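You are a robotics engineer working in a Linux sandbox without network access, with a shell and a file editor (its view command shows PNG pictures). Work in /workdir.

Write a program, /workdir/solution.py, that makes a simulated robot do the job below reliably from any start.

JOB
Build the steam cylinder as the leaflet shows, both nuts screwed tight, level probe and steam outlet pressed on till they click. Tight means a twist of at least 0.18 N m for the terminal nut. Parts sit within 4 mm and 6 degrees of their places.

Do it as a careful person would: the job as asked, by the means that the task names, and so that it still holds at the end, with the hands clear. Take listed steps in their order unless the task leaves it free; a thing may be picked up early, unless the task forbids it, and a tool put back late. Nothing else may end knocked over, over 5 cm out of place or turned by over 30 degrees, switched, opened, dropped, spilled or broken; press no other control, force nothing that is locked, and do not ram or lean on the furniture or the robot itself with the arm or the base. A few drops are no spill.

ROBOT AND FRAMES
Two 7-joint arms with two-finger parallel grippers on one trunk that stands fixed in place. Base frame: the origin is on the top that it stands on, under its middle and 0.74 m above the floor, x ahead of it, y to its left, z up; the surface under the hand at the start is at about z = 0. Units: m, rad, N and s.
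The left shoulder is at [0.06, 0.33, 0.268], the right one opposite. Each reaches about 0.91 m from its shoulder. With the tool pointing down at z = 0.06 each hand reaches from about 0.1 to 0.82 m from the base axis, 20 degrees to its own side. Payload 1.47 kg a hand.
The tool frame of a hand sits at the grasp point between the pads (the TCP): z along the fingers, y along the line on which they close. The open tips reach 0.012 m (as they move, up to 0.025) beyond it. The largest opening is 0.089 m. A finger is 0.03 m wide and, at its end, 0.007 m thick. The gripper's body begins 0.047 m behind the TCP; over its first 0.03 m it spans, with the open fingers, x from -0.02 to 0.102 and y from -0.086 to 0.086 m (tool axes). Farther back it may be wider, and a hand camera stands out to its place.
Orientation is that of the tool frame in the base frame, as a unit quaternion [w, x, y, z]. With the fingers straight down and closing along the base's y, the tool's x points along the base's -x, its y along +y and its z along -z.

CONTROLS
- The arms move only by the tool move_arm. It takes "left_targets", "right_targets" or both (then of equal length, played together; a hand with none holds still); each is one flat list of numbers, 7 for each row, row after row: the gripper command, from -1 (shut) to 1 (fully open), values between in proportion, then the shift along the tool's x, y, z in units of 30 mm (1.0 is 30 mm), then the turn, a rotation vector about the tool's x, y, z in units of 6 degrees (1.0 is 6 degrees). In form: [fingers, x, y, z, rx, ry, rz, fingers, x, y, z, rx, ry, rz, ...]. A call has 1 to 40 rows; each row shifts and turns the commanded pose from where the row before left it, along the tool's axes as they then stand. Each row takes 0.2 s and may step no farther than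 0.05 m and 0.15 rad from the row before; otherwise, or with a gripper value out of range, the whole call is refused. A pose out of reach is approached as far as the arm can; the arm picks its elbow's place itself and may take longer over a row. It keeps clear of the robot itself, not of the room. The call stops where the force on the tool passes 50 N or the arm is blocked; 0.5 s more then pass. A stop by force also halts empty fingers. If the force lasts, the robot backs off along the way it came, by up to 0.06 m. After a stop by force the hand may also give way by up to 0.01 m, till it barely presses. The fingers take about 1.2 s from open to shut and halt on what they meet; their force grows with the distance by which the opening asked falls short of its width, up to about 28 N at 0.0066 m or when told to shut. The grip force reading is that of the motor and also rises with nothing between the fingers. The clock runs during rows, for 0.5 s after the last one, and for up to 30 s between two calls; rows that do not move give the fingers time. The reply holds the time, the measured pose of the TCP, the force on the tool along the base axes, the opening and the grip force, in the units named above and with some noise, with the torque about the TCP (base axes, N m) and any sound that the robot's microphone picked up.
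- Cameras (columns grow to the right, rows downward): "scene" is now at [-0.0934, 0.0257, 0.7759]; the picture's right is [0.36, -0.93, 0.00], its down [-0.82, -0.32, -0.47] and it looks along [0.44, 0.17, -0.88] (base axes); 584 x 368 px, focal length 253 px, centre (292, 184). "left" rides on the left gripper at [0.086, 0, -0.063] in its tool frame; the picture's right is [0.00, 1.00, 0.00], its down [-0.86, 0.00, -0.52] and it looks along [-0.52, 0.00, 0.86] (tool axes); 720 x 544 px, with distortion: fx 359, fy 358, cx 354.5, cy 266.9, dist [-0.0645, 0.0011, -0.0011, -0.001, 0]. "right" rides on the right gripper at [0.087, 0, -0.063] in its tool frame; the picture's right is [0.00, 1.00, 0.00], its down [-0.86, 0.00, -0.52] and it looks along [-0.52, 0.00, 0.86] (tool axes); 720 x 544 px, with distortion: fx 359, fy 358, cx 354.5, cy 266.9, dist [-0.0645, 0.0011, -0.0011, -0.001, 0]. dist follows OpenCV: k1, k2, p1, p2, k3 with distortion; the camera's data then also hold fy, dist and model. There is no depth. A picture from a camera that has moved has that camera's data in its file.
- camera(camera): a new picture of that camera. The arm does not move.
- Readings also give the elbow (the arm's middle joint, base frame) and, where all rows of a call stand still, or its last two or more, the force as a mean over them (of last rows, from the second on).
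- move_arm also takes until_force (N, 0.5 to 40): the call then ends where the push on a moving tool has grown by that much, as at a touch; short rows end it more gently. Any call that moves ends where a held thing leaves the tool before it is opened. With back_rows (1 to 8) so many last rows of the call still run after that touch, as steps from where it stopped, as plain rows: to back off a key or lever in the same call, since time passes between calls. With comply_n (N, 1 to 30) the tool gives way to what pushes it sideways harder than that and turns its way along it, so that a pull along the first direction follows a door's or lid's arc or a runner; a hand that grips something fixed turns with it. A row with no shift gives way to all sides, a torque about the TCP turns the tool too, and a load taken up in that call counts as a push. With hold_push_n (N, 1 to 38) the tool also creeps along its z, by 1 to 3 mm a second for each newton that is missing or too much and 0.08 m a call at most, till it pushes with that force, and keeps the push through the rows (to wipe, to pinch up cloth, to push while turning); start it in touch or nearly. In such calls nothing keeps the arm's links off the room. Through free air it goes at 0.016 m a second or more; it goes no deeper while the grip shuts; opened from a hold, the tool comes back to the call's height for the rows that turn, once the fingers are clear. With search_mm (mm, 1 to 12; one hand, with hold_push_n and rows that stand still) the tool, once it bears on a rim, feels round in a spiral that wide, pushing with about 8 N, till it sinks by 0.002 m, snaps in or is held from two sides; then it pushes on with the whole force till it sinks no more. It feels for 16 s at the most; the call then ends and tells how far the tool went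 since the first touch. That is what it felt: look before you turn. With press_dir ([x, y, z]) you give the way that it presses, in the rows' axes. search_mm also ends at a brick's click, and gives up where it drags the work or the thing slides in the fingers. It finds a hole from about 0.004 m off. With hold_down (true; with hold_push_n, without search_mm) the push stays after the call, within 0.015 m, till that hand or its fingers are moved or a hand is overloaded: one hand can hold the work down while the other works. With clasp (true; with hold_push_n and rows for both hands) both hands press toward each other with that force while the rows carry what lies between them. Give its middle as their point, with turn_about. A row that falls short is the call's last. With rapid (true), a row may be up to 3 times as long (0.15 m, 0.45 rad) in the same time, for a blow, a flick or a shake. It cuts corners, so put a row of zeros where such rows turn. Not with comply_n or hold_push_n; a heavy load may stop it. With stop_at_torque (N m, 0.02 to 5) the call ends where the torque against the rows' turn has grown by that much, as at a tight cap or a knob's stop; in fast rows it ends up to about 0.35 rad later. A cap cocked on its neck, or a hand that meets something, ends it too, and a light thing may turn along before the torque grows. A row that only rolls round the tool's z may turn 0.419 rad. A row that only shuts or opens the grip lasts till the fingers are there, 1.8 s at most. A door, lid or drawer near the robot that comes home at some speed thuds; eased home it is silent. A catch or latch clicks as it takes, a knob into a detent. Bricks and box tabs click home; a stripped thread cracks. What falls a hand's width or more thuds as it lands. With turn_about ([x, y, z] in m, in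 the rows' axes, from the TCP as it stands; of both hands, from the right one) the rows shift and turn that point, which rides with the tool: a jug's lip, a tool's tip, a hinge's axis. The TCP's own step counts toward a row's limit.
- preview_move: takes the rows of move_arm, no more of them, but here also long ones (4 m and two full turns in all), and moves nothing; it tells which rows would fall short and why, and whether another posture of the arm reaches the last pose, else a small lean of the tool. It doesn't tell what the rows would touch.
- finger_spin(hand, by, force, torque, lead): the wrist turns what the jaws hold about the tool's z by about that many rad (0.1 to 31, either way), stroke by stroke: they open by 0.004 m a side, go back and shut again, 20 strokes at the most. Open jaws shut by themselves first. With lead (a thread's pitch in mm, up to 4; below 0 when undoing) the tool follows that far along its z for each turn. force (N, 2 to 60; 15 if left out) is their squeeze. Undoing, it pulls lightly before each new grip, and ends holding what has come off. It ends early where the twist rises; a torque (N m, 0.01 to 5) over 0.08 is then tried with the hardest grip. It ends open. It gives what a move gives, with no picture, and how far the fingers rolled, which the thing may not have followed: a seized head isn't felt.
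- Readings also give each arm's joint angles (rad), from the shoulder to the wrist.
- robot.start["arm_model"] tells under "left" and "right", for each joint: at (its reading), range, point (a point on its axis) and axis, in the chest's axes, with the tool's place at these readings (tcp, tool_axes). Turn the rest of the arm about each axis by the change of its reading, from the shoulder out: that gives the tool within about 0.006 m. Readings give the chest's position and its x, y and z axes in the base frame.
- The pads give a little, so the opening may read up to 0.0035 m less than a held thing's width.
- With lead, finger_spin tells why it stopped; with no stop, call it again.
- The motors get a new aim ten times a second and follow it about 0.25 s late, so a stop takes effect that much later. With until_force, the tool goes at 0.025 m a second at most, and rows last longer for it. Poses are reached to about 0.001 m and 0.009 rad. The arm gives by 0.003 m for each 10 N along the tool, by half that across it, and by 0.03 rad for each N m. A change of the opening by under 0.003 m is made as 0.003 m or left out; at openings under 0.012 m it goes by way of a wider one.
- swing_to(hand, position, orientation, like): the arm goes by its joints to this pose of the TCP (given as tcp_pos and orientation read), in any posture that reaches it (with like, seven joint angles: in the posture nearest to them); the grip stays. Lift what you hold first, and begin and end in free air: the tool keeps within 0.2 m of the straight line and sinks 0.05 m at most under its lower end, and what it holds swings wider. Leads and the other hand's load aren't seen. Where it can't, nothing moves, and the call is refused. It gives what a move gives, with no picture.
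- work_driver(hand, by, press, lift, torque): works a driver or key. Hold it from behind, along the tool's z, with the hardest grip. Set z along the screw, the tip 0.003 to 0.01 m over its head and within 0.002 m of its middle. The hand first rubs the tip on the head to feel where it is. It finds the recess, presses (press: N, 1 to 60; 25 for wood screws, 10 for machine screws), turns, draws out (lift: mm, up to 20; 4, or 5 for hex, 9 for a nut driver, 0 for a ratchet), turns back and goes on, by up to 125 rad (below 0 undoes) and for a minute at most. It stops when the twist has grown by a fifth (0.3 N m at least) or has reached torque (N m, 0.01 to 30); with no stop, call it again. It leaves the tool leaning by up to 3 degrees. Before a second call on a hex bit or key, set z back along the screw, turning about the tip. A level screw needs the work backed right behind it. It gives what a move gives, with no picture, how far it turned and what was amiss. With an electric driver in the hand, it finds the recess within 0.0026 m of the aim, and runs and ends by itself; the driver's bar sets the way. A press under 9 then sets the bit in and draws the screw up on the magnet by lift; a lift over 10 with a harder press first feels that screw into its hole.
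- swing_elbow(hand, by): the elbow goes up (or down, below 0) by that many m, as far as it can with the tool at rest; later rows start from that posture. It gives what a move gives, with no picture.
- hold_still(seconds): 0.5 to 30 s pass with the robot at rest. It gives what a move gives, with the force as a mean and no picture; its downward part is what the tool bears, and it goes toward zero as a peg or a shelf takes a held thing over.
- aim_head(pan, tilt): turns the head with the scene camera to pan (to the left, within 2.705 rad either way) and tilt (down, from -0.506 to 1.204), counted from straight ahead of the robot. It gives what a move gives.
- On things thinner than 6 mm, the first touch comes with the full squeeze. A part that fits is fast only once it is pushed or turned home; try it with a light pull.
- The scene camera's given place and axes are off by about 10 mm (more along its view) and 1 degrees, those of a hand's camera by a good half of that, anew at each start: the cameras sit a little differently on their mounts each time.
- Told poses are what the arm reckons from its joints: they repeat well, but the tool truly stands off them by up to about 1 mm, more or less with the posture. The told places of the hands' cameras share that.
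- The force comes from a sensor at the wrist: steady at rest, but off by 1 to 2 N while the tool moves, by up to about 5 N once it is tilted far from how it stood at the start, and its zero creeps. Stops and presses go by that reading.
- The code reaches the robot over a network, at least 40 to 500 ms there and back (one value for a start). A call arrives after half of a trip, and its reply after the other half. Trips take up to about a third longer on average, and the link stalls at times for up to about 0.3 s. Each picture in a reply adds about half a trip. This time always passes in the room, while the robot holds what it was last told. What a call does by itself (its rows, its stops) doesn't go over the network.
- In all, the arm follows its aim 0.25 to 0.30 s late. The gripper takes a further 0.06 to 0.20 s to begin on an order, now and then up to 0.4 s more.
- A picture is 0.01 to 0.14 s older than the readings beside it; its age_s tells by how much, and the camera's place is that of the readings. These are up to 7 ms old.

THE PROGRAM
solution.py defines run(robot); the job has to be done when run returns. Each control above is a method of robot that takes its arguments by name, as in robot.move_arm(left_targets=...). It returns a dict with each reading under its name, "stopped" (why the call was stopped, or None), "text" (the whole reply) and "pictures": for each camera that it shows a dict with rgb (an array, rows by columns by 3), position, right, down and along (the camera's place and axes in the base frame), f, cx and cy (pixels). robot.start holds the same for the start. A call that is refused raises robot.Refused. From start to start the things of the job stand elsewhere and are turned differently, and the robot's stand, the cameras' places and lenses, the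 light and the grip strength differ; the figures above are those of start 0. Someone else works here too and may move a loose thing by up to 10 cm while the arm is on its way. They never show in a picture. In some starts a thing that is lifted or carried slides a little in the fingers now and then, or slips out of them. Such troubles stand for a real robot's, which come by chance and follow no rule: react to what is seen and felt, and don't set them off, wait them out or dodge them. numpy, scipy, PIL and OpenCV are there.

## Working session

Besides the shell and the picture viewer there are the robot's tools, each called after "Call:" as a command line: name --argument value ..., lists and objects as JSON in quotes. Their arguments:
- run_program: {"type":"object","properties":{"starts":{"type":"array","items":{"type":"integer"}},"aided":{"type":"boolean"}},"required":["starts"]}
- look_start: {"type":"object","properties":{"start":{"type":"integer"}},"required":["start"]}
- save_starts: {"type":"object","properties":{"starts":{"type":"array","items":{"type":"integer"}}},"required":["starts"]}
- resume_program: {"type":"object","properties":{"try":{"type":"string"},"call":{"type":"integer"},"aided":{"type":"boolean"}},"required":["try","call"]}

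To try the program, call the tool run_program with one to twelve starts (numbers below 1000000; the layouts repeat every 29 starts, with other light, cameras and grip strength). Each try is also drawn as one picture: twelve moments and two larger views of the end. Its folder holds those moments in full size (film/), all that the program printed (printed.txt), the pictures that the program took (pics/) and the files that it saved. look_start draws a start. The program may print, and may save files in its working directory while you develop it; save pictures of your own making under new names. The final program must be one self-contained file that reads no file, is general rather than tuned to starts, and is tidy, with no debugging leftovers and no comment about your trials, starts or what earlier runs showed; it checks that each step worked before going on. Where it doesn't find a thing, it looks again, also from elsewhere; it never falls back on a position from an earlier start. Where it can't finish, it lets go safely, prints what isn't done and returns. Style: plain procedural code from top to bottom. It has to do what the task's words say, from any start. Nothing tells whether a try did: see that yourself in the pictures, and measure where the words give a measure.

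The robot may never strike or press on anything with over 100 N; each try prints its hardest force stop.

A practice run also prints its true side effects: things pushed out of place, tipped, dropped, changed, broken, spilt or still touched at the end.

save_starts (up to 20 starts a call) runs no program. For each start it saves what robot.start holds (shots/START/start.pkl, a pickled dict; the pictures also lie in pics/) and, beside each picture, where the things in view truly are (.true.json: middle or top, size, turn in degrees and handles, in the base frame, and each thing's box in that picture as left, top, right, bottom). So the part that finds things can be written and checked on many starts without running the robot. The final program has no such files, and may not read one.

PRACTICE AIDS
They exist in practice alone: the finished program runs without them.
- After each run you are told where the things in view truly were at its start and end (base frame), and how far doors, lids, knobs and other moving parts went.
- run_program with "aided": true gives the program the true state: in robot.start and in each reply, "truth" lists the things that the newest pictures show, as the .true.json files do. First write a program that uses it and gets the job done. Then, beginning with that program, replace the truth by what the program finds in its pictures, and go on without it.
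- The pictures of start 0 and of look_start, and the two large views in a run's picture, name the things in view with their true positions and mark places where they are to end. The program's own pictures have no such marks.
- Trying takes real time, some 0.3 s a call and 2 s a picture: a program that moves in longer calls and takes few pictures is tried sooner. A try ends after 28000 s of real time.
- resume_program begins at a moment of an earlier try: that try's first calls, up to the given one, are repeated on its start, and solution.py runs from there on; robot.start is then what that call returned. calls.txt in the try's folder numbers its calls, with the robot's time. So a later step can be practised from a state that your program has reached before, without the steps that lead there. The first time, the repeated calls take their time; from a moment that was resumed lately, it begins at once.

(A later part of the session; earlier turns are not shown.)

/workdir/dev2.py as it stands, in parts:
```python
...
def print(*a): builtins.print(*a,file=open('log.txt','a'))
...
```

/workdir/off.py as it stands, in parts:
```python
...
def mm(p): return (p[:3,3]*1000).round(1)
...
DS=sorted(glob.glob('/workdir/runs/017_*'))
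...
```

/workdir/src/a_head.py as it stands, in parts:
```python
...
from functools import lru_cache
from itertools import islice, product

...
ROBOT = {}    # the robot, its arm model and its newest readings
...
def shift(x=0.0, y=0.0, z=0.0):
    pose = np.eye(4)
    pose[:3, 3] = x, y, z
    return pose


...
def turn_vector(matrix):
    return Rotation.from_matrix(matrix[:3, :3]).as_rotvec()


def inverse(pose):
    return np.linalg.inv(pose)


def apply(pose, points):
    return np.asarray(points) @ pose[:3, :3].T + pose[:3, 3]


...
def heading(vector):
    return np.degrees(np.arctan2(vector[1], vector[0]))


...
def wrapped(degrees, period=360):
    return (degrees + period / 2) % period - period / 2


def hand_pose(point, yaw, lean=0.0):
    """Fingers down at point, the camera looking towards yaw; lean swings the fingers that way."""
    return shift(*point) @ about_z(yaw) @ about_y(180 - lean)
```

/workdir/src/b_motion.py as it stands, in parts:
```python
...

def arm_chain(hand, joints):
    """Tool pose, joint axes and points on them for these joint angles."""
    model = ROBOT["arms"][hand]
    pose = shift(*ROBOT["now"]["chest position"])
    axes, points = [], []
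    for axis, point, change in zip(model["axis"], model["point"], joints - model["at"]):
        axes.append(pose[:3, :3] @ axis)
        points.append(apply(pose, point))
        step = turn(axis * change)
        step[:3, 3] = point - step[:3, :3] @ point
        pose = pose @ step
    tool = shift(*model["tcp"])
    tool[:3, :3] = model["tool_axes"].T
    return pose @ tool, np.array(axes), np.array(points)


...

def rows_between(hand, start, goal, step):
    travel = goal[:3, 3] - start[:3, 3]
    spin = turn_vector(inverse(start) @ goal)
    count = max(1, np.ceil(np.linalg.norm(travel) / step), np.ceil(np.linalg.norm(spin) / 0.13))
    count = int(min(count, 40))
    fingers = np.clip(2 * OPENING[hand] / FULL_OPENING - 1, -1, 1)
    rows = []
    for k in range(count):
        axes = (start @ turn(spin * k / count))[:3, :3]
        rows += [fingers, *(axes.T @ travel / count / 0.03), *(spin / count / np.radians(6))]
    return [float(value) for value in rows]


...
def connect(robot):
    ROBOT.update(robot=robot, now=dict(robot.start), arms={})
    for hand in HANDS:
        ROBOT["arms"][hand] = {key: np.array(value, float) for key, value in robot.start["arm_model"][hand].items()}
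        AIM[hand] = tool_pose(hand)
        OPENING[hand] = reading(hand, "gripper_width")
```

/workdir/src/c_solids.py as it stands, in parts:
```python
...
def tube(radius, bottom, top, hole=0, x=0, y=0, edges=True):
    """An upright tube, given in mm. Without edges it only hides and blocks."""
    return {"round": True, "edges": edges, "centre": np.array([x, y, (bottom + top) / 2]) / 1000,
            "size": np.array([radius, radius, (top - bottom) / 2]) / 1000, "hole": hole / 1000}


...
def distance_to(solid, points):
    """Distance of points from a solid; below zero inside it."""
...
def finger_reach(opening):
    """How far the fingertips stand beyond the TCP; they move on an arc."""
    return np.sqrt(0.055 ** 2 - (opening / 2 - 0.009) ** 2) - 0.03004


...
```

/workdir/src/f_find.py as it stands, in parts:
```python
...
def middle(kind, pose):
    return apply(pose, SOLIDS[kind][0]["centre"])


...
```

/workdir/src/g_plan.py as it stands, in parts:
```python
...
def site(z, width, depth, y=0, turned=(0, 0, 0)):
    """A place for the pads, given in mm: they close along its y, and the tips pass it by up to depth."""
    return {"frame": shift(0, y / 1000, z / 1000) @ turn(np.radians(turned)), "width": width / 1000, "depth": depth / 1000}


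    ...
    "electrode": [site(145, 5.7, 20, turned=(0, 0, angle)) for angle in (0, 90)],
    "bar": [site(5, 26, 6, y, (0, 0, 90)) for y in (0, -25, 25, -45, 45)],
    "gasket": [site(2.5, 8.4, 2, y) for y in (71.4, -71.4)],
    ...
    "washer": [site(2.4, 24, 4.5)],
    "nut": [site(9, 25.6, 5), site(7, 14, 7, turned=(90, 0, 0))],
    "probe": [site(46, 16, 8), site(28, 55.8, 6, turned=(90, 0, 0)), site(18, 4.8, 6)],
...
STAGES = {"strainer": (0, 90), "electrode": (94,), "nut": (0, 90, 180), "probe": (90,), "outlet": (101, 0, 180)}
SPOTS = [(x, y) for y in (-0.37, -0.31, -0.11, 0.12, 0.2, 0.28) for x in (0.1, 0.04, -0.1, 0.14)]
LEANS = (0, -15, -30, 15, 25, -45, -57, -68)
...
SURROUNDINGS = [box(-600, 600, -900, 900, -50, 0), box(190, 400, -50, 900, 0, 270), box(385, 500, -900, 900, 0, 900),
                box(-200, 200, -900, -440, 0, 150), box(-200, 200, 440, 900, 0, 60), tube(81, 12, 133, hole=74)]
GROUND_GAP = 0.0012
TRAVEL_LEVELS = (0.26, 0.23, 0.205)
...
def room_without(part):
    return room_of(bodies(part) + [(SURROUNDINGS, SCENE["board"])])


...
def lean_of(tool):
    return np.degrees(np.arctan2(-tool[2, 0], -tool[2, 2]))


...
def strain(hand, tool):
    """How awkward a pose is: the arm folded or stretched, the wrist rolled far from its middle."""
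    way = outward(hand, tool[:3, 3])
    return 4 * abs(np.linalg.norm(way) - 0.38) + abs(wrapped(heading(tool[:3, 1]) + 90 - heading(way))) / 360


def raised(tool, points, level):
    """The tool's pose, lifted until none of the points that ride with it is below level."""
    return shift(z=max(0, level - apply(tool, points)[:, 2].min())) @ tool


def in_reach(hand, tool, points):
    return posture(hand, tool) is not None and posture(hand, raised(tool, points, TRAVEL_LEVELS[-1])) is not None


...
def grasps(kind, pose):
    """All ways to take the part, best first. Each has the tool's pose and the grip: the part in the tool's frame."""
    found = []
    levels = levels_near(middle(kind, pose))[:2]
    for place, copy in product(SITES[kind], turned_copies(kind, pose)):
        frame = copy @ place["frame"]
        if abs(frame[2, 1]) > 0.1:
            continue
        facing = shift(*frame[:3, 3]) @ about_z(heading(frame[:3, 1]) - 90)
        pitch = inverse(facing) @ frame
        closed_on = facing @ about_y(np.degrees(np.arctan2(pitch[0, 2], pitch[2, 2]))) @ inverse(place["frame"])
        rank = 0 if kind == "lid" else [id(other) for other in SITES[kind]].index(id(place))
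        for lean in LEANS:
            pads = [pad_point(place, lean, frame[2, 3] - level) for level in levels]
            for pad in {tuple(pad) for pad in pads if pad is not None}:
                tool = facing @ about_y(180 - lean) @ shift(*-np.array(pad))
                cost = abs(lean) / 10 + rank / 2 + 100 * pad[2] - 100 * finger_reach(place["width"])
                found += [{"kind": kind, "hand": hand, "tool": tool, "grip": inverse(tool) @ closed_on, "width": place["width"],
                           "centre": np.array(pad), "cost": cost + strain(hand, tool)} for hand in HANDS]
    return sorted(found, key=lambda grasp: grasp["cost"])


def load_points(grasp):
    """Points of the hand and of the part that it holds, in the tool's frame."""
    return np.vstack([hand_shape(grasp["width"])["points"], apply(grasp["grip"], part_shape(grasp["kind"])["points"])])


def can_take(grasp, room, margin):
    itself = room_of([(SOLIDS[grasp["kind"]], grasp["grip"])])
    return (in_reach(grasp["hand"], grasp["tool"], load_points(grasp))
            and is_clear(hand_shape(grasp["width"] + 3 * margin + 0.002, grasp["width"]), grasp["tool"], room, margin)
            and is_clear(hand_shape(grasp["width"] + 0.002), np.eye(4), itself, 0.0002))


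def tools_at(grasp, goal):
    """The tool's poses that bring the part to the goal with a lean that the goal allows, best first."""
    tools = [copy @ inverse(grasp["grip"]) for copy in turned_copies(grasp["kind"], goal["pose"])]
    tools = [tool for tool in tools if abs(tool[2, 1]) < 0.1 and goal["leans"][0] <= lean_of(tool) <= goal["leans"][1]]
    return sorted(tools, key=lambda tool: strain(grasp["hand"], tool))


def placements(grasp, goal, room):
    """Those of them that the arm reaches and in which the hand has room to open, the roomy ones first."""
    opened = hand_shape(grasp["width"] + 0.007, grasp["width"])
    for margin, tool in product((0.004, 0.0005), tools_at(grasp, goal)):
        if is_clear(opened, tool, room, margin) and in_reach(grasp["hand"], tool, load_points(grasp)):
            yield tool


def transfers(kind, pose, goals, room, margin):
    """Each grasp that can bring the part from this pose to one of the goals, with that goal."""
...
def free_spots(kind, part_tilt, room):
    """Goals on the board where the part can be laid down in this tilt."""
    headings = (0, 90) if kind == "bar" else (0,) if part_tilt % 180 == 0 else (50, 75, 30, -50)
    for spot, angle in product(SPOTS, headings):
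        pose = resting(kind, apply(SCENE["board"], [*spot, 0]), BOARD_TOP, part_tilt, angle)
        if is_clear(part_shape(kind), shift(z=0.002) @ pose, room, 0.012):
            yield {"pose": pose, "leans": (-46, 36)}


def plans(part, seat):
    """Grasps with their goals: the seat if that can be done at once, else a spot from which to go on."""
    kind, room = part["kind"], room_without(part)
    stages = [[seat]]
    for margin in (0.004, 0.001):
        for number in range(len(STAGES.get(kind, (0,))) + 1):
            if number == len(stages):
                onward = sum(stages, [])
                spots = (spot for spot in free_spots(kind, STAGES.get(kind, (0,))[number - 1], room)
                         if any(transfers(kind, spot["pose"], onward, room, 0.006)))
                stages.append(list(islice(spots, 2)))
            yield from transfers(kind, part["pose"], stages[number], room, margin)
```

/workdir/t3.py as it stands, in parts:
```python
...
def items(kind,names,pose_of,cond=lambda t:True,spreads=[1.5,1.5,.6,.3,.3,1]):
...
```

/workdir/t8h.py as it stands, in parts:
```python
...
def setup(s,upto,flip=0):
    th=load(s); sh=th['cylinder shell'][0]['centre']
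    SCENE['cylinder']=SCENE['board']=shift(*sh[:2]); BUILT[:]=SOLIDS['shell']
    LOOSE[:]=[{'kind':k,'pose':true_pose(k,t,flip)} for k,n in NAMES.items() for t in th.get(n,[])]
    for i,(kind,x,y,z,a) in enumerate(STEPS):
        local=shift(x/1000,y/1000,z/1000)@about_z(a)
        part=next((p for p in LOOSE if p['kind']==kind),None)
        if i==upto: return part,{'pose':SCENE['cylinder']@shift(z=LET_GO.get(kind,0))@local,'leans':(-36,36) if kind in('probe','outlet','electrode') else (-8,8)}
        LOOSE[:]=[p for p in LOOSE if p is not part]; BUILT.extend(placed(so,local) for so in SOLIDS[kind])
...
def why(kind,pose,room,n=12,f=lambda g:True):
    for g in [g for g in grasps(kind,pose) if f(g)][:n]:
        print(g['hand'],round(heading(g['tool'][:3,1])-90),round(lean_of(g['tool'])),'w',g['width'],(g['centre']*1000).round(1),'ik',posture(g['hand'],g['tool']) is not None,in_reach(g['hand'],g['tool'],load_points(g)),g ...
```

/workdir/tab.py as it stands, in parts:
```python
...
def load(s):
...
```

```bash
cd /workdir && python3 - <<'EOF'
p='/workdir/src/b_motion.py'; s=open(p).read()
i=s.index('def arm_chain'); j=s.index('def rows_between')
s=s[:i]+'''def arm_model(told):
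    """The arm in the base frame, with each joint as a twist matrix."""
    model = {key: np.array(value, float) for key, value in told.items()}
    model["point"] += ROBOT["now"]["chest position"]
    model["tool"] = shift(*(model["tcp"] + ROBOT["now"]["chest position"]))
    model["tool"][:3, :3] = model["tool_axes"].T
    model["twists"] = np.zeros((7, 4, 4))
    model["twists"][:, :3, :3] = np.cross(np.eye(3), model["axis"][:, None])
    model["twists"][:, :3, 3] = np.cross(model["point"], model["axis"])
    return model


def arm_chain(model, joints):
    """The tool's pose and the joints' twists at these angles."""
    change, twists = (joints - model["at"])[:, None, None], model["twists"]
    links = np.array(list(accumulate(np.eye(4) + np.sin(change) * twists + (1 - np.cos(change)) * twists @ twists, np.matmul)))
    return links[-1] @ model["tool"], links @ twists @ inverse(links)


def solve_arm(model, goal, elbow):
    """Joint angles that put the tool at goal with the third joint at elbow, or None."""
    outward = apply(goal, [0, 0, -0.2]) - model["point"][0]
    joints = np.array([np.radians(heading(outward)), 0.2, elbow, 1.6, 0, 1.3, 0])
    moving = [0, 1, 3, 4, 5, 6]
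    for count in range(20):
        tool, twists = arm_chain(model, joints)
        axes = twists[:, [2, 0, 1], [1, 2, 0]]
        error = np.concatenate([goal[:3, 3] - tool[:3, 3], 0.3 * turn_vector(goal @ inverse(tool))])
        if count == 0:
            joints[6] = error[3:] @ axes[6] / 0.3
        elif np.linalg.norm(error) < 3e-4:
            return wrapped(joints, 2 * np.pi)
        else:
            jacobian = np.hstack([(twists @ tool[:, 3])[:, :3], 0.3 * axes])[moving]
            step = np.linalg.solve(jacobian @ jacobian.T + 2e-5 * np.eye(6), jacobian @ error)
            joints[moving] += step * min(1, 0.5 / max(abs(step).max(), 1e-9))
    return None


def posture(hand, goal):
    """Joint angles that reach goal with the elbow up and well inside the limits, or None."""
    model = ROBOT["arms"][hand]
    for elbow in (0, 0.5, -0.5):
        joints = solve_arm(model, goal, elbow)
        if joints is None or joints[3] < 0.55:
            return None
        if (joints > model["range"][:, 0] + 0.08).all() and (joints < model["range"][:, 1] - 0.08).all() and joints[5] > 0.2:
            return joints
    return None


'''+s[j:]
s=s.replace('''{key: np.array(value, float) for key, value in robot.start["arm_model"][hand].items()}
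''','''arm_model(robot.start["arm_model"][hand])
''')
open(p,'w').write(s)
p='/workdir/src/a_head.py'; s=open(p).read()
s=s.replace('import islice, product','import accumulate, islice, product').replace('return Rotation.from_matrix(matrix[:3, :3]).as_rotvec()','return cv2.Rodrigues(matrix[:3, :3])[0].ravel()')
open(p,'w').write(s)
p='/workdir/src/g_plan.py'; s=open(p).read()
s=s.replace('"nut": [site(9, 25.6, 5), site(7, 14, 7, turned=(90, 0, 0))],','"nut": [site(z, 25.6, 5) for z in (9, 6, 12.5)] + [site(7, 14, 7, turned=(90, 0, 0))],')
s=s.replace('''    for margin, tool in product((0.004, 0.0005), tools_at(grasp, goal)):
        if is_clear''','''    for drop, margin, low in product(goal["drops"], (0.004, 0.0005), tools_at(grasp, goal)[:12]):
        tool = shift(z=drop) @ low
        if is_clear''')
s=s.replace('yield {"pose": pose, "leans": (-46, 36)}','yield {"pose": pose, "leans": (-46, 36), "drops": (0, 0.003, 0.006)}')
open(p,'w').write(s)
for p in ('t8.py','t8h.py'):
    s=open(p).read().replace("'leans':(-36","'drops':(0,),'leans':(-36"); open(p,'w').write(s)
EOF
cat > t9.py <<'EOF'
exec(open('t8h.py').read())
for h,p,yaw,lean in (('right',(.225,.125,.04),-90,-30),('left',(.225,.125,.04),-90,-30),('right',(.465,-.13,.03),50,-68),('right',(.165,-.28,.03),28,-30),('left',(.355,.18,.2),180,0)):
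    t0=time.time(); print(h,p,yaw,lean,[(lambda q:None if q is None else np.degrees(q).round().astype(int).tolist())(posture(h,shift(z=z)@hand_pose(p,yaw,lean))) for z in (0,.06,.12,.2)],'%.1fms'%((time.time()-t0)*250))
EOF
python3 t9.py; python3 t8.py 0 4
```

```text
right (0.225, 0.125, 0.04) -90 -30 [[103, 19, -29, 135, 99, 15, -108], None, [71, -4, 0, 144, 40, 15, -55], [68, -14, 0, 140, 24, 28, -41]] 1.3ms
left (0.225, 0.125, 0.04) -90 -30 [[61, 4, 0, 148, -17, 56, 164], [62, -6, 0, 146, -15, 67, 161], [63, -13, 0, 142, -14, 78, 159], [63, -19, 0, 133, -13, 92, 156]] 0.8ms
right (0.465, -0.13, 0.03) 50 -68 [[35, 77, 0, 42, -17, 128, 164], [36, 69, 0, 46, -18, 131, 163], [36, 64, 0, 46, -19, 136, 160], [36, 63, 0, 35, -24, 147, 154]] 0.5ms
right (0.165, -0.28, 0.03) 28 -30 [None, [2, -36, 29, 170, 14, 74, 166], [-2, -47, 29, 164, 13, 90, 161], [-10, -54, 29, 153, 11, 105, 154]] 1.0ms
left (0.355, 0.18, 0.2) 180 0 [[27, -26, 0, 146, 0, 59, 27], [27, -29, 0, 138, 0, 70, 27], [27, -29, 0, 129, 0, 80, 27], [27, -27, 0, 114, 0, 93, 27]] 0.5ms
0 0 5s st:R-150/0>-120/0 | el:L90/0>90/0 | el:R-90/0>-90/0 | ba:NONE | ga:L-120/0>150/0 | li:L-150/0>-150/0 | wa:L135/0>165/0 | wa:R-105/0>-120/0 | nu:R-105/0>-120/0 | nu:R-120/0>-120/0 | pr:R131/-68>-90/22 | ou:L34/0>-130/0@99,-370 R50/-68>-180/33
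0 180 2s pr:L131/0>-130/0@99,-370 R50/-68>-90/22 | ou:R-146/0>-130/0@99,-370 R50/-68>-180/33
4 0 24s st:R-150/0>-120/0 | el:L90/0>90/0 | el:L90/0>90/0 | ba:NONE | ga:L-105/0>-135/0 | li:L-150/0>-150/0 | wa:L135/0>165/0 | wa:L135/0>150/0 | nu:R-105/0>-120/0 | nu:NONE(19s) | pr:L176/0>30/0@99,-370 L30/-68>165/22 | ou:R152/-68>165/33
4 180 2s pr:R-94/0>-40/30w55@99,-370 R50/-68>-180/22 | ou:L152/0>-130/0@99,-370 L50/-68>165/33
```

```bash
cd /workdir && cat > t9.py <<'EOF'
exec(open('t8h.py').read())
part,seat=setup(0,3); room=room_without(part)
why('bar',part['pose'],room,40,lambda g:abs(lean_of(g['tool'])+30)<1 and abs(g['tool'][1,3]-.18)>.045 and g['tool'][2,3]>0)
sp=list(islice((s for s in free_spots('bar',0,room) if any(transfers('bar',s['pose'],[seat],room,.006))),2)); print([mm(s['pose']) for s in sp])
for g in grasps('bar',part['pose']):
    if can_take(g,room,.001):
        print(g['hand'],lean_of(g['tool']),[(len(tools_at(g,s)),len(list(placements(g,s,room)))) for s in sp])
part,seat=setup(4,9); room=room_without(part)
up=list(islice((s for s in free_spots('nut',0,room) if any(transfers('nut',s['pose'],[seat],room,.006))),2)); print([mm(s['pose']) for s in up])
rim=list(islice((s for s in free_spots('nut',90,room) if any(transfers('nut',s['pose'],up,room,.006))),2)); print([mm(s['pose']) for s in rim])
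dn=list(islice((s for s in free_spots('nut',180,room) if any(transfers('nut',s['pose'],rim,room,.006))),2)); print([mm(s['pose']) for s in dn])
EOF
python3 t9.py | sed 's/np.float64//g'
```

```text
right -90 -30 w 0.026 [ 0.   0.  18.8] ik True True [((2.3), 1, 0, [-15.0, -18.0, 25.0]), ((3.8), 'hand', 0, [-144.0, -34.0, 22.0])] 1.0
left -90 -30 w 0.026 [ 0.   0.  18.8] ik True True [((2.3), 1, 0, [-15.0, -18.0, 25.0]), ((3.8), 'hand', 0, [-144.0, -34.0, 22.0])] 1.0
left 90 -30 w 0.026 [ 0.   0.  18.8] ik False False [((2.3), 1, 0, [-15.0, -18.0, 25.0]), ((3.8), 'hand', 0, [-116.0, 34.0, 22.0])] 1.0
right 90 -30 w 0.026 [ 0.   0.  18.8] ik True False [((2.3), 1, 0, [-15.0, -18.0, 25.0]), ((3.8), 'hand', 0, [-116.0, 34.0, 22.0])] 1.0
[array([ 455., -130.,   12.]), array([ 495., -130.,   12.])]
left 25.000000000000004 [(2, 0), (2, 0)]
right 25.000000000000004 [(2, 0), (2, 0)]
right -30.00000000000001 [(2, 0), (2, 0)]
left -30.00000000000001 [(2, 0), (2, 0)]
right -44.99999999999999 [(2, 0), (2, 0)]
left -44.99999999999999 [(2, 0), (2, 0)]
right -57.00000000000001 [(0, 0), (0, 0)]
left -57.00000000000001 [(0, 0), (0, 0)]
left -57.00000000000001 [(0, 0), (0, 0)]
right -68.0 [(0, 0), (0, 0)]
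[array([ 455., -140.,   12.]), array([ 395., -140.,   12.])]
[array([ 449.2, -146.9,   24.8]), array([ 452.7, -148.7,   24.8])]
[]
```

```bash
cd /workdir && python3 - <<'EOF'
p='/workdir/src/b_motion.py'; s=open(p).read()
s=s.replace('''    """The tool's pose and the joints' twists at these angles."""
    change, twists = (joints - model["at"])[:, None, None], model["twists"]
    links = np.array(list(accumulate(np.eye(4) + np.sin(change) * twists + (1 - np.cos(change)) * twists @ twists, np.matmul)))
    return links[-1] @ model["tool"], links @ twists @ inverse(links)
''','''    """For each link the pose that takes it from where the model has it to where these angles put it."""
    change, twists = (joints - model["at"])[:, None, None], model["twists"]
    steps = np.eye(4) + np.sin(change) * twists + (1 - np.cos(change)) * twists @ twists
    return np.array(list(accumulate(steps, np.matmul)))
''')
s=s.replace('''        tool, twists = arm_chain(model, joints)
''','''        links = arm_chain(model, joints)
        tool, twists = links[6] @ model["tool"], links @ model["twists"] @ inverse(links)
''')
open(p,'w').write(s)
p='/workdir/src/g_plan.py'; s=open(p).read()
s=s.replace('''"bar": [site(5, 26, 6, y, (0, 0, 90)) for y in (0, -25, 25, -45, 45)],''','''"bar": [site(5, 26, 3.5, 0, (0, 0, 90))] + [site(8, 26, 5, y, (0, 0, 90)) for y in (-47, 47)],''')
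s=s.replace('''GROUND_GAP = 0.0012''','''TRUNK = [tube(55, 0, 800), tube(70, 0, 340, x=60, y=330), tube(70, 0, 340, x=60, y=-330)]
GROUND_GAP = 0.0012''')
s=s.replace('''[(SURROUNDINGS, SCENE["board"])])''','''[(SURROUNDINGS, SCENE["board"]), (TRUNK, np.eye(4))])''')
s=s.replace('''def in_reach(hand, tool, points):
    return posture(hand, tool) is not None and posture(hand, raised(tool, points, TRAVEL_LEVELS[-1])) is not None
''','''def in_reach(hand, tool, points, room):
    """Whether the arm can come down to this pose with its forearm clear of the room."""
    model, joints = ROBOT["arms"][hand], posture(hand, tool)
    if joints is None or posture(hand, raised(tool, points, TRAVEL_LEVELS[-1])) is None:
        return False
    links = arm_chain(model, joints)
    forearm = np.linspace(apply(links[5], model["point"][5]), apply(links[3], model["point"][3]), 10)[:8]
    return all(distance_to(solid, apply(back, forearm)).min() > 0.06 for solids, back in room["bodies"] for solid in solids)
''')
s=s.replace('load_points(grasp))\n            and','load_points(grasp), room)\n            and').replace('tool, load_points(grasp)):','tool, load_points(grasp), room):')
s=s.replace('key=lambda tool: strain(grasp["hand"], tool))','key=lambda tool: strain(grasp["hand"], tool))')
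s=s.replace('''    return 4 * abs(np.linalg.norm(way) - 0.38) + abs(wrapped(heading(tool[:3, 1]) + 90 - heading(way))) / 360''','''    roll = wrapped(heading(tool[:3, 1]) + 90 - heading(way))
    return 4 * abs(np.linalg.norm(way) - 0.38) + abs(roll) / 360 + abs(lean_of(tool)) / 12''')
s=s.replace('"""How awkward a pose is: the arm folded or stretched, the wrist rolled far from its middle."""','"""How awkward a pose is: the arm folded or stretched, the wrist rolled far, the hand leaning."""')
s=s.replace('cost = abs(lean) / 10 + rank / 2 + 100 * pad[2] - 100 * finger_reach(place["width"])','cost = rank + 100 * (pad[2] - finger_reach(place["width"]) + place["depth"])')
s=s.replace('islice(spots, 2)','islice(spots, 6)').replace('(50, 75, 30, -50)','(50, 75)')
s=s.replace('for y in (-0.37, -0.31, -0.11, 0.12, 0.2, 0.28) for x in (0.1, 0.04, -0.1, 0.14)','for y in (-0.34, -0.29, -0.11, 0.13, 0.21, 0.29) for x in (0.11, 0.05, -0.09)')
open(p,'w').write(s)
s=open('t8h.py').read().replace("load_points(g))","load_points(g),room)"); open('t8h.py','w').write(s)
EOF
(python3 t8.py 0 4 11 12 1 28 7 > a.txt &  python3 t8.py 3 17 27 16 19 25 10 5 15 > b.txt; wait); cat a.txt b.txt | sed 's/el:[^|]*| //g; s/wa:[^|]*| //g'
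```

```text
Still running in the background as job /tmp/bash_jobs.1000/50689a9626f8 (pid 3137).
```

```bash
cd /workdir && cat a.txt b.txt | sed 's/el:[^|]*| //g; s/wa:[^|]*| //g; s/ga:[^|]*| //; s/li:[^|]*| //'
```

```text
0 0 6s st:R-150/0>-120/0 | ba:R-90/-30>90/-30@109,-340 R-90/0>-90/0 | nu:R-105/0>-120/0 | nu:R-120/0>-120/0 | pr:L131/0>75/0@49,210 L75/-68>150/22 | ou:L34/0>-105/0@49,130 L75/-68>165/33
0 180 4s pr:L131/0>-105/0@49,130 L75/-68>150/22 | ou:L34/0>75/0@49,210 L75/-68>165/33
4 0 103s st:R-150/0>-120/0 | ba:L-90/-30>90/-30@109,-340 R-90/0>-90/0 | nu:R-105/0>-120/0 | nu:R-165/0>-150/0@49,-340 L15/-68>75/22@49,290 L75/-57>-165/33@109,-340 R-150/0>-120/0(97s) | pr:L176/0>75/0@49,210 L75/-68>165/22 | ou:L152/0>75/0@49,210 L75/-68>165/33
4 180 13s pr:L-94/0>-15/0w55@49,210 L75/-68>165/22(11s) | ou:L152/0>-105/0@49,129 L75/-68>165/33
11 0 60s st:R-165/0>-120/0 | ba:R-90/-30>90/-30@109,-340 R-90/0>-90/0 | nu:L-152/0>-130/29@109,-340 R50/-57>-165/33@109,-340 R-165/0>-120/0(54s) | nu:L105/0>135/0 | pr:NONE | ou:L53/0>-105/0@49,130 L75/-68>120/33
11 180 72s nu:L!-152/0>50/-29@109,-340 R50/-57>-165/33@109,-340 R-165/0>-120/0(64s) | pr:NONE(6s) | ou:L53/0>75/0@49,209 L75/-68>120/33
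12 0 128s st:L150/0>150/0 | ba:R-90/-30>90/-30@109,-340 R-90/0>-90/0 | nu:R-120/15>-150/15@109,-340 R-150/0>-120/0 | nu:L150/15>105/15@109,130 L135/-68>75/22@49,290 L75/-57>-150/33@109,-340 R-150/0>-120/0(118s) | pr:NONE | ou:L179/0>75/0@49,210 L75/-68>165/33
12 180 5s pr:L!91/0>-105/0w4@49,210 L75/-68>150/22 | ou:L179/0>-105/0@49,130 L75/-68>165/33
1 0 79s st:R-135/0>-120/0 | ba:R-90/-30>90/-30@109,-340 R-90/0>-90/0 | nu:L135/0>150/0 | nu:NONE(71s) | pr:NONE | ou:L127/0>-105/0@49,130 L75/-68>165/33
1 180 83s nu:NONE(74s) | pr:NONE(6s) | ou:L127/0>75/0@49,209 L75/-68>165/33
3 0 6s st:R-180/0>-120/0 | ba:R-90/-30>90/-30@109,-340 R-90/0>-90/0 | nu:L120/0>165/0 | nu:L135/0>150/0 | pr:NONE | ou:L164/0>-105/0@49,130 L75/-68>165/33
3 180 5s pr:NONE | ou:L164/0>75/0@49,210 L75/-68>165/33
17 0 8s st:R-150/0>-120/0 | ba:R-90/-30>90/-30@109,-340 R-90/0>-90/0 | nu:L90/15>-150/15@49,-340 R-165/0>-120/0 | nu:L120/0>135/0 | pr:NONE | ou:L27/0>-105/0@49,130 L75/-68>120/33
17 180 5s pr:NONE | ou:L27/0>75/0@49,209 L75/-68>120/33
27 0 5s st:L150/0>150/0 | ba:R-90/-30>90/-30@109,-340 R-90/0>-90/0 | nu:L105/0>165/0 | nu:R-150/0>-120/0 | pr:L!83/0>-105/0w4@49,210 L75/-68>150/22 | ou:R77/-68>-180/33
27 180 5s pr:L!83/0>75/0w4@49,210 L75/-68>150/22 | ou:L77/0>-105/0w33@49,210 L75/-68>165/33
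16 0 8s st:R-165/0>-120/0 | ba:R-90/-30>90/-30@109,-340 R-90/0>-90/0 | nu:L90/15>-150/15@109,-340 R-165/0>-120/0 | nu:L150/0>135/0 | pr:L145/0>-105/-14w4@49,209 L75/-68>135/22 | ou:L-9/-30>-105/-30w33@49,209 L75/-68>165/33
16 180 4s pr:L-35/0>-105/-14w4@49,209 L75/-68>135/22 | ou:L171/15>-105/15@49,130 L75/-68>165/33
19 0 61s st:R-165/0>-120/0 | ba:R-90/-30>90/-30@109,-340 R-90/0>-90/0 | nu:R-105/0>-120/0 | nu:R-131/0>-130/30@109,-340 R50/-57>-150/33@109,-340 R-150/0>-120/0(55s) | pr:R148/0>75/0@-89,130 L75/-68>150/22 | ou:L-130/15>-105/15@49,130 L75/-68>165/33
19 180 78s nu:R-131/0>50/-30@109,-340 R50/-57>-150/33@109,-340 R-150/0>-120/0(54s) | pr:L148/0>-105/0w4@49,210 L75/-68>150/22 | ou:R50/-45>-150/34w33@109,-340 L150/-68>75/11w33@49,210 L75/-68>165/33(20s)
25 0 6s st:R-180/0>-120/0 | ba:R-90/-30>90/-30@109,-340 R-90/0>-90/0 | nu:R-176/-57>-150/12@109,-340 R-150/0>-120/0 | nu:R-135/0>-120/0 | pr:L90/0>75/0@49,210 L75/-68>150/22 | ou:L146/0>-105/0@49,130 L75/-68>165/33
25 180 56s nu:L-176/0>-130/21@109,-340 R50/-57>-150/33@109,-340 R-150/0>-120/0(52s) | pr:L90/0>-105/0@49,130 L75/-68>150/22 | ou:L146/0>75/0@49,210 L75/-68>165/33
10 0 6s st:R-165/0>-120/0 | ba:R-90/-30>90/-30@109,-340 R-90/0>-90/0 | nu:L120/0>150/0 | nu:L105/15>-150/15@49,-340 R-165/0>-135/0 | pr:R88/-68>-120/22 | ou:R93/-15>-105/-15w33@49,209 L75/-68>120/33
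10 180 3s pr:L-92/0>75/0w4@49,209 L75/-68>135/22 | ou:R93/-68>-120/33
5 0 6s st:R-120/0>-120/0 | ba:R-90/-30>90/-30@109,-340 R-90/0>-90/0 | nu:L105/0>150/0 | nu:L105/0>135/0 | pr:R-125/0>-105/0@49,130 L75/-68>135/22 | ou:L153/0>75/-25@49,130 L75/-68>165/33
5 180 2s pr:L-125/0>75/0@49,209 L75/-68>135/22 | ou:L-27/-45>165/31
15 0 6s st:R-165/0>-120/0 | ba:R-90/-30>90/-30@109,-340 R-90/0>-90/0 | nu:R-135/0>-120/0 | nu:R-105/0>-120/0 | pr:L137/0>75/0@49,209 L75/-68>135/22 | ou:L165/0>-105/-26w33@49,209 L75/-68>165/33
15 180 4s pr:L137/0>-105/0@49,130 L75/-68>135/22 | ou:L-15/0>-105/-26w33@49,209 L75/-68>165/33
```

```bash
cd /workdir && kill -- -$(cat /tmp/bash_jobs.1000/50689a9626f8/pid); python3 - <<'EOF'
from tab import load
import numpy as np
for s in range(29):
    th=load(s); sh=np.array(th['cylinder shell'][0]['centre']); o=''
    for t in th.get('white laundry tote',[]): o+=' tote c%s size%s yaw%s z%s'%(((np.array(t['centre'])-sh)[:2]*1000).round(),t['size'],t['yaw'],t['foot_top_z'])
    for t in th.get('blue work t-shirt',[])[:1]: o+=' shirt c%s top %s ymax %d'%(((np.array(t['centre'])-sh)[:2]*1000).round(),t['top_z'],1000*(max(c[1] for c in t['corners']+t['own_corners'])-sh[1]))
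    print(s,sh[1],o)
EOF
```

```text
0 0.18  shirt c[   3. -538.] top 0.148 ymax -445
1 0.13  shirt c[   3. -538.] top 0.148 ymax -445
2 0.18  shirt c[   3. -538.] top 0.148 ymax -445
3 0.18  tote c[ -20. -546.] size[0.29, 0.212, 0.075] yaw-180.0 z[0.0, 0.075] shirt c[   3. -538.] top 0.148 ymax -445
4 0.23  shirt c[   3. -538.] top 0.148 ymax -445
5 0.13  tote c[ -20. -546.] size[0.29, 0.212, 0.075] yaw-180.0 z[0.0, 0.075] shirt c[   3. -538.] top 0.148 ymax -445
6 0.18  shirt c[   3. -538.] top 0.148 ymax -445
7 0.18  shirt c[   3. -538.] top 0.148 ymax -445
8 0.18  shirt c[   3. -538.] top 0.148 ymax -445
9 0.18  tote c[ -20. -546.] size[0.29, 0.212, 0.075] yaw-180.0 z[0.0, 0.075] shirt c[   3. -538.] top 0.148 ymax -445
10 0.08 
11 0.08  shirt c[   3. -538.] top 0.148 ymax -445
12 0.18  shirt c[   3. -538.] top 0.148 ymax -445
13 0.18  shirt c[   3. -538.] top 0.148 ymax -445
14 0.08  tote c[ -20. -546.] size[0.29, 0.212, 0.075] yaw-180.0 z[0.0, 0.075] shirt c[   3. -538.] top 0.148 ymax -445
15 0.13  tote c[ -20. -546.] size[0.29, 0.212, 0.075] yaw-180.0 z[0.0, 0.075] shirt c[   3. -538.] top 0.148 ymax -445
16 0.13  tote c[ -20. -546.] size[0.29, 0.212, 0.075] yaw-180.0 z[0.0, 0.075] shirt c[   3. -538.] top 0.148 ymax -445
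17 0.08  shirt c[   3. -538.] top 0.148 ymax -445
18 0.18  tote c[ -20. -546.] size[0.29, 0.212, 0.075] yaw-180.0 z[0.0, 0.075] shirt c[   3. -538.] top 0.148 ymax -445
19 0.18 
20 0.23 
21 0.18  tote c[ -20. -546.] size[0.29, 0.212, 0.075] yaw-180.0 z[0.0, 0.075] shirt c[   3. -538.] top 0.148 ymax -445
22 0.18  shirt c[   3. -538.] top 0.148 ymax -445
23 0.18  tote c[ -20. -546.] size[0.29, 0.212, 0.075] yaw-180.0 z[0.0, 0.075] shirt c[   3. -538.] top 0.148 ymax -445
24 0.18  shirt c[   3. -538.] top 0.148 ymax -445
25 0.18  tote c[ -20. -546.] size[0.29, 0.212, 0.075] yaw-180.0 z[0.0, 0.075] shirt c[   3. -538.] top 0.148 ymax -445
26 0.18  shirt c[   3. -538.] top 0.148 ymax -445
27 0.18  shirt c[   3. -538.] top 0.148 ymax -445
28 0.18  shirt c[   3. -538.] top 0.148 ymax -445
```

```bash
cd /workdir && cat mont.py && python3 - <<'EOF'
exec(open('off.py').read())
ims=[]
for d,n in ((DS[0],'sv2'),(DS[4],'sv2'),(DS[5],'sv2'),(DS[4],'probe0_0')):
    p=pickle.load(open('%s/%s.pkl'%(d,n),'rb')); ims.append(p['pic']['rgb'][:,:,::-1])
cv2.imwrite('v/a.png',np.vstack([np.hstack(ims[:2]),np.hstack(ims[2:])]))
EOF
```

```text
import cv2, pickle, numpy as np, sys
def mont(files,out,cols=2,scale=1.0,crop=None,flip=True):
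    ims=[]
    for f in files:
        if isinstance(f,str):
            im=pickle.load(open(f,'rb'))['pic']['rgb'][:,:,::-1] if f.endswith('pkl') else cv2.imread(f)
        else: im=f
        if crop: im=im[crop[1]:crop[3],crop[0]:crop[2]]
        if flip: im=im[::-1,::-1]
        im=cv2.resize(np.ascontiguousarray(im),None,fx=scale,fy=scale,interpolation=cv2.INTER_CUBIC if scale>1 else cv2.INTER_AREA)
        if isinstance(f,str): cv2.putText(im,f.split('/')[-1][:-4],(5,18),0,0.55,(0,255,255),1)
        ims.append(im)
    H=max(i.shape[0] for i in ims); W=max(i.shape[1] for i in ims)
    ims=[cv2.copyMakeBorder(i,0,H-i.shape[0],0,W-i.shape[1],cv2.BORDER_CONSTANT) for i in ims]
    while len(ims)%cols: ims.append(np.zeros_like(ims[0]))
    cv2.imwrite(out,np.vstack([np.hstack(ims[i:i+cols]) for i in range(0,len(ims),cols)]))
if __name__=='__main__':
    d,out,cols,scale=sys.argv[1:5]
    mont([d+'/'+n+('' if '.' in n else '.pkl') for n in sys.argv[5:]],out,int(cols),float(scale))
```

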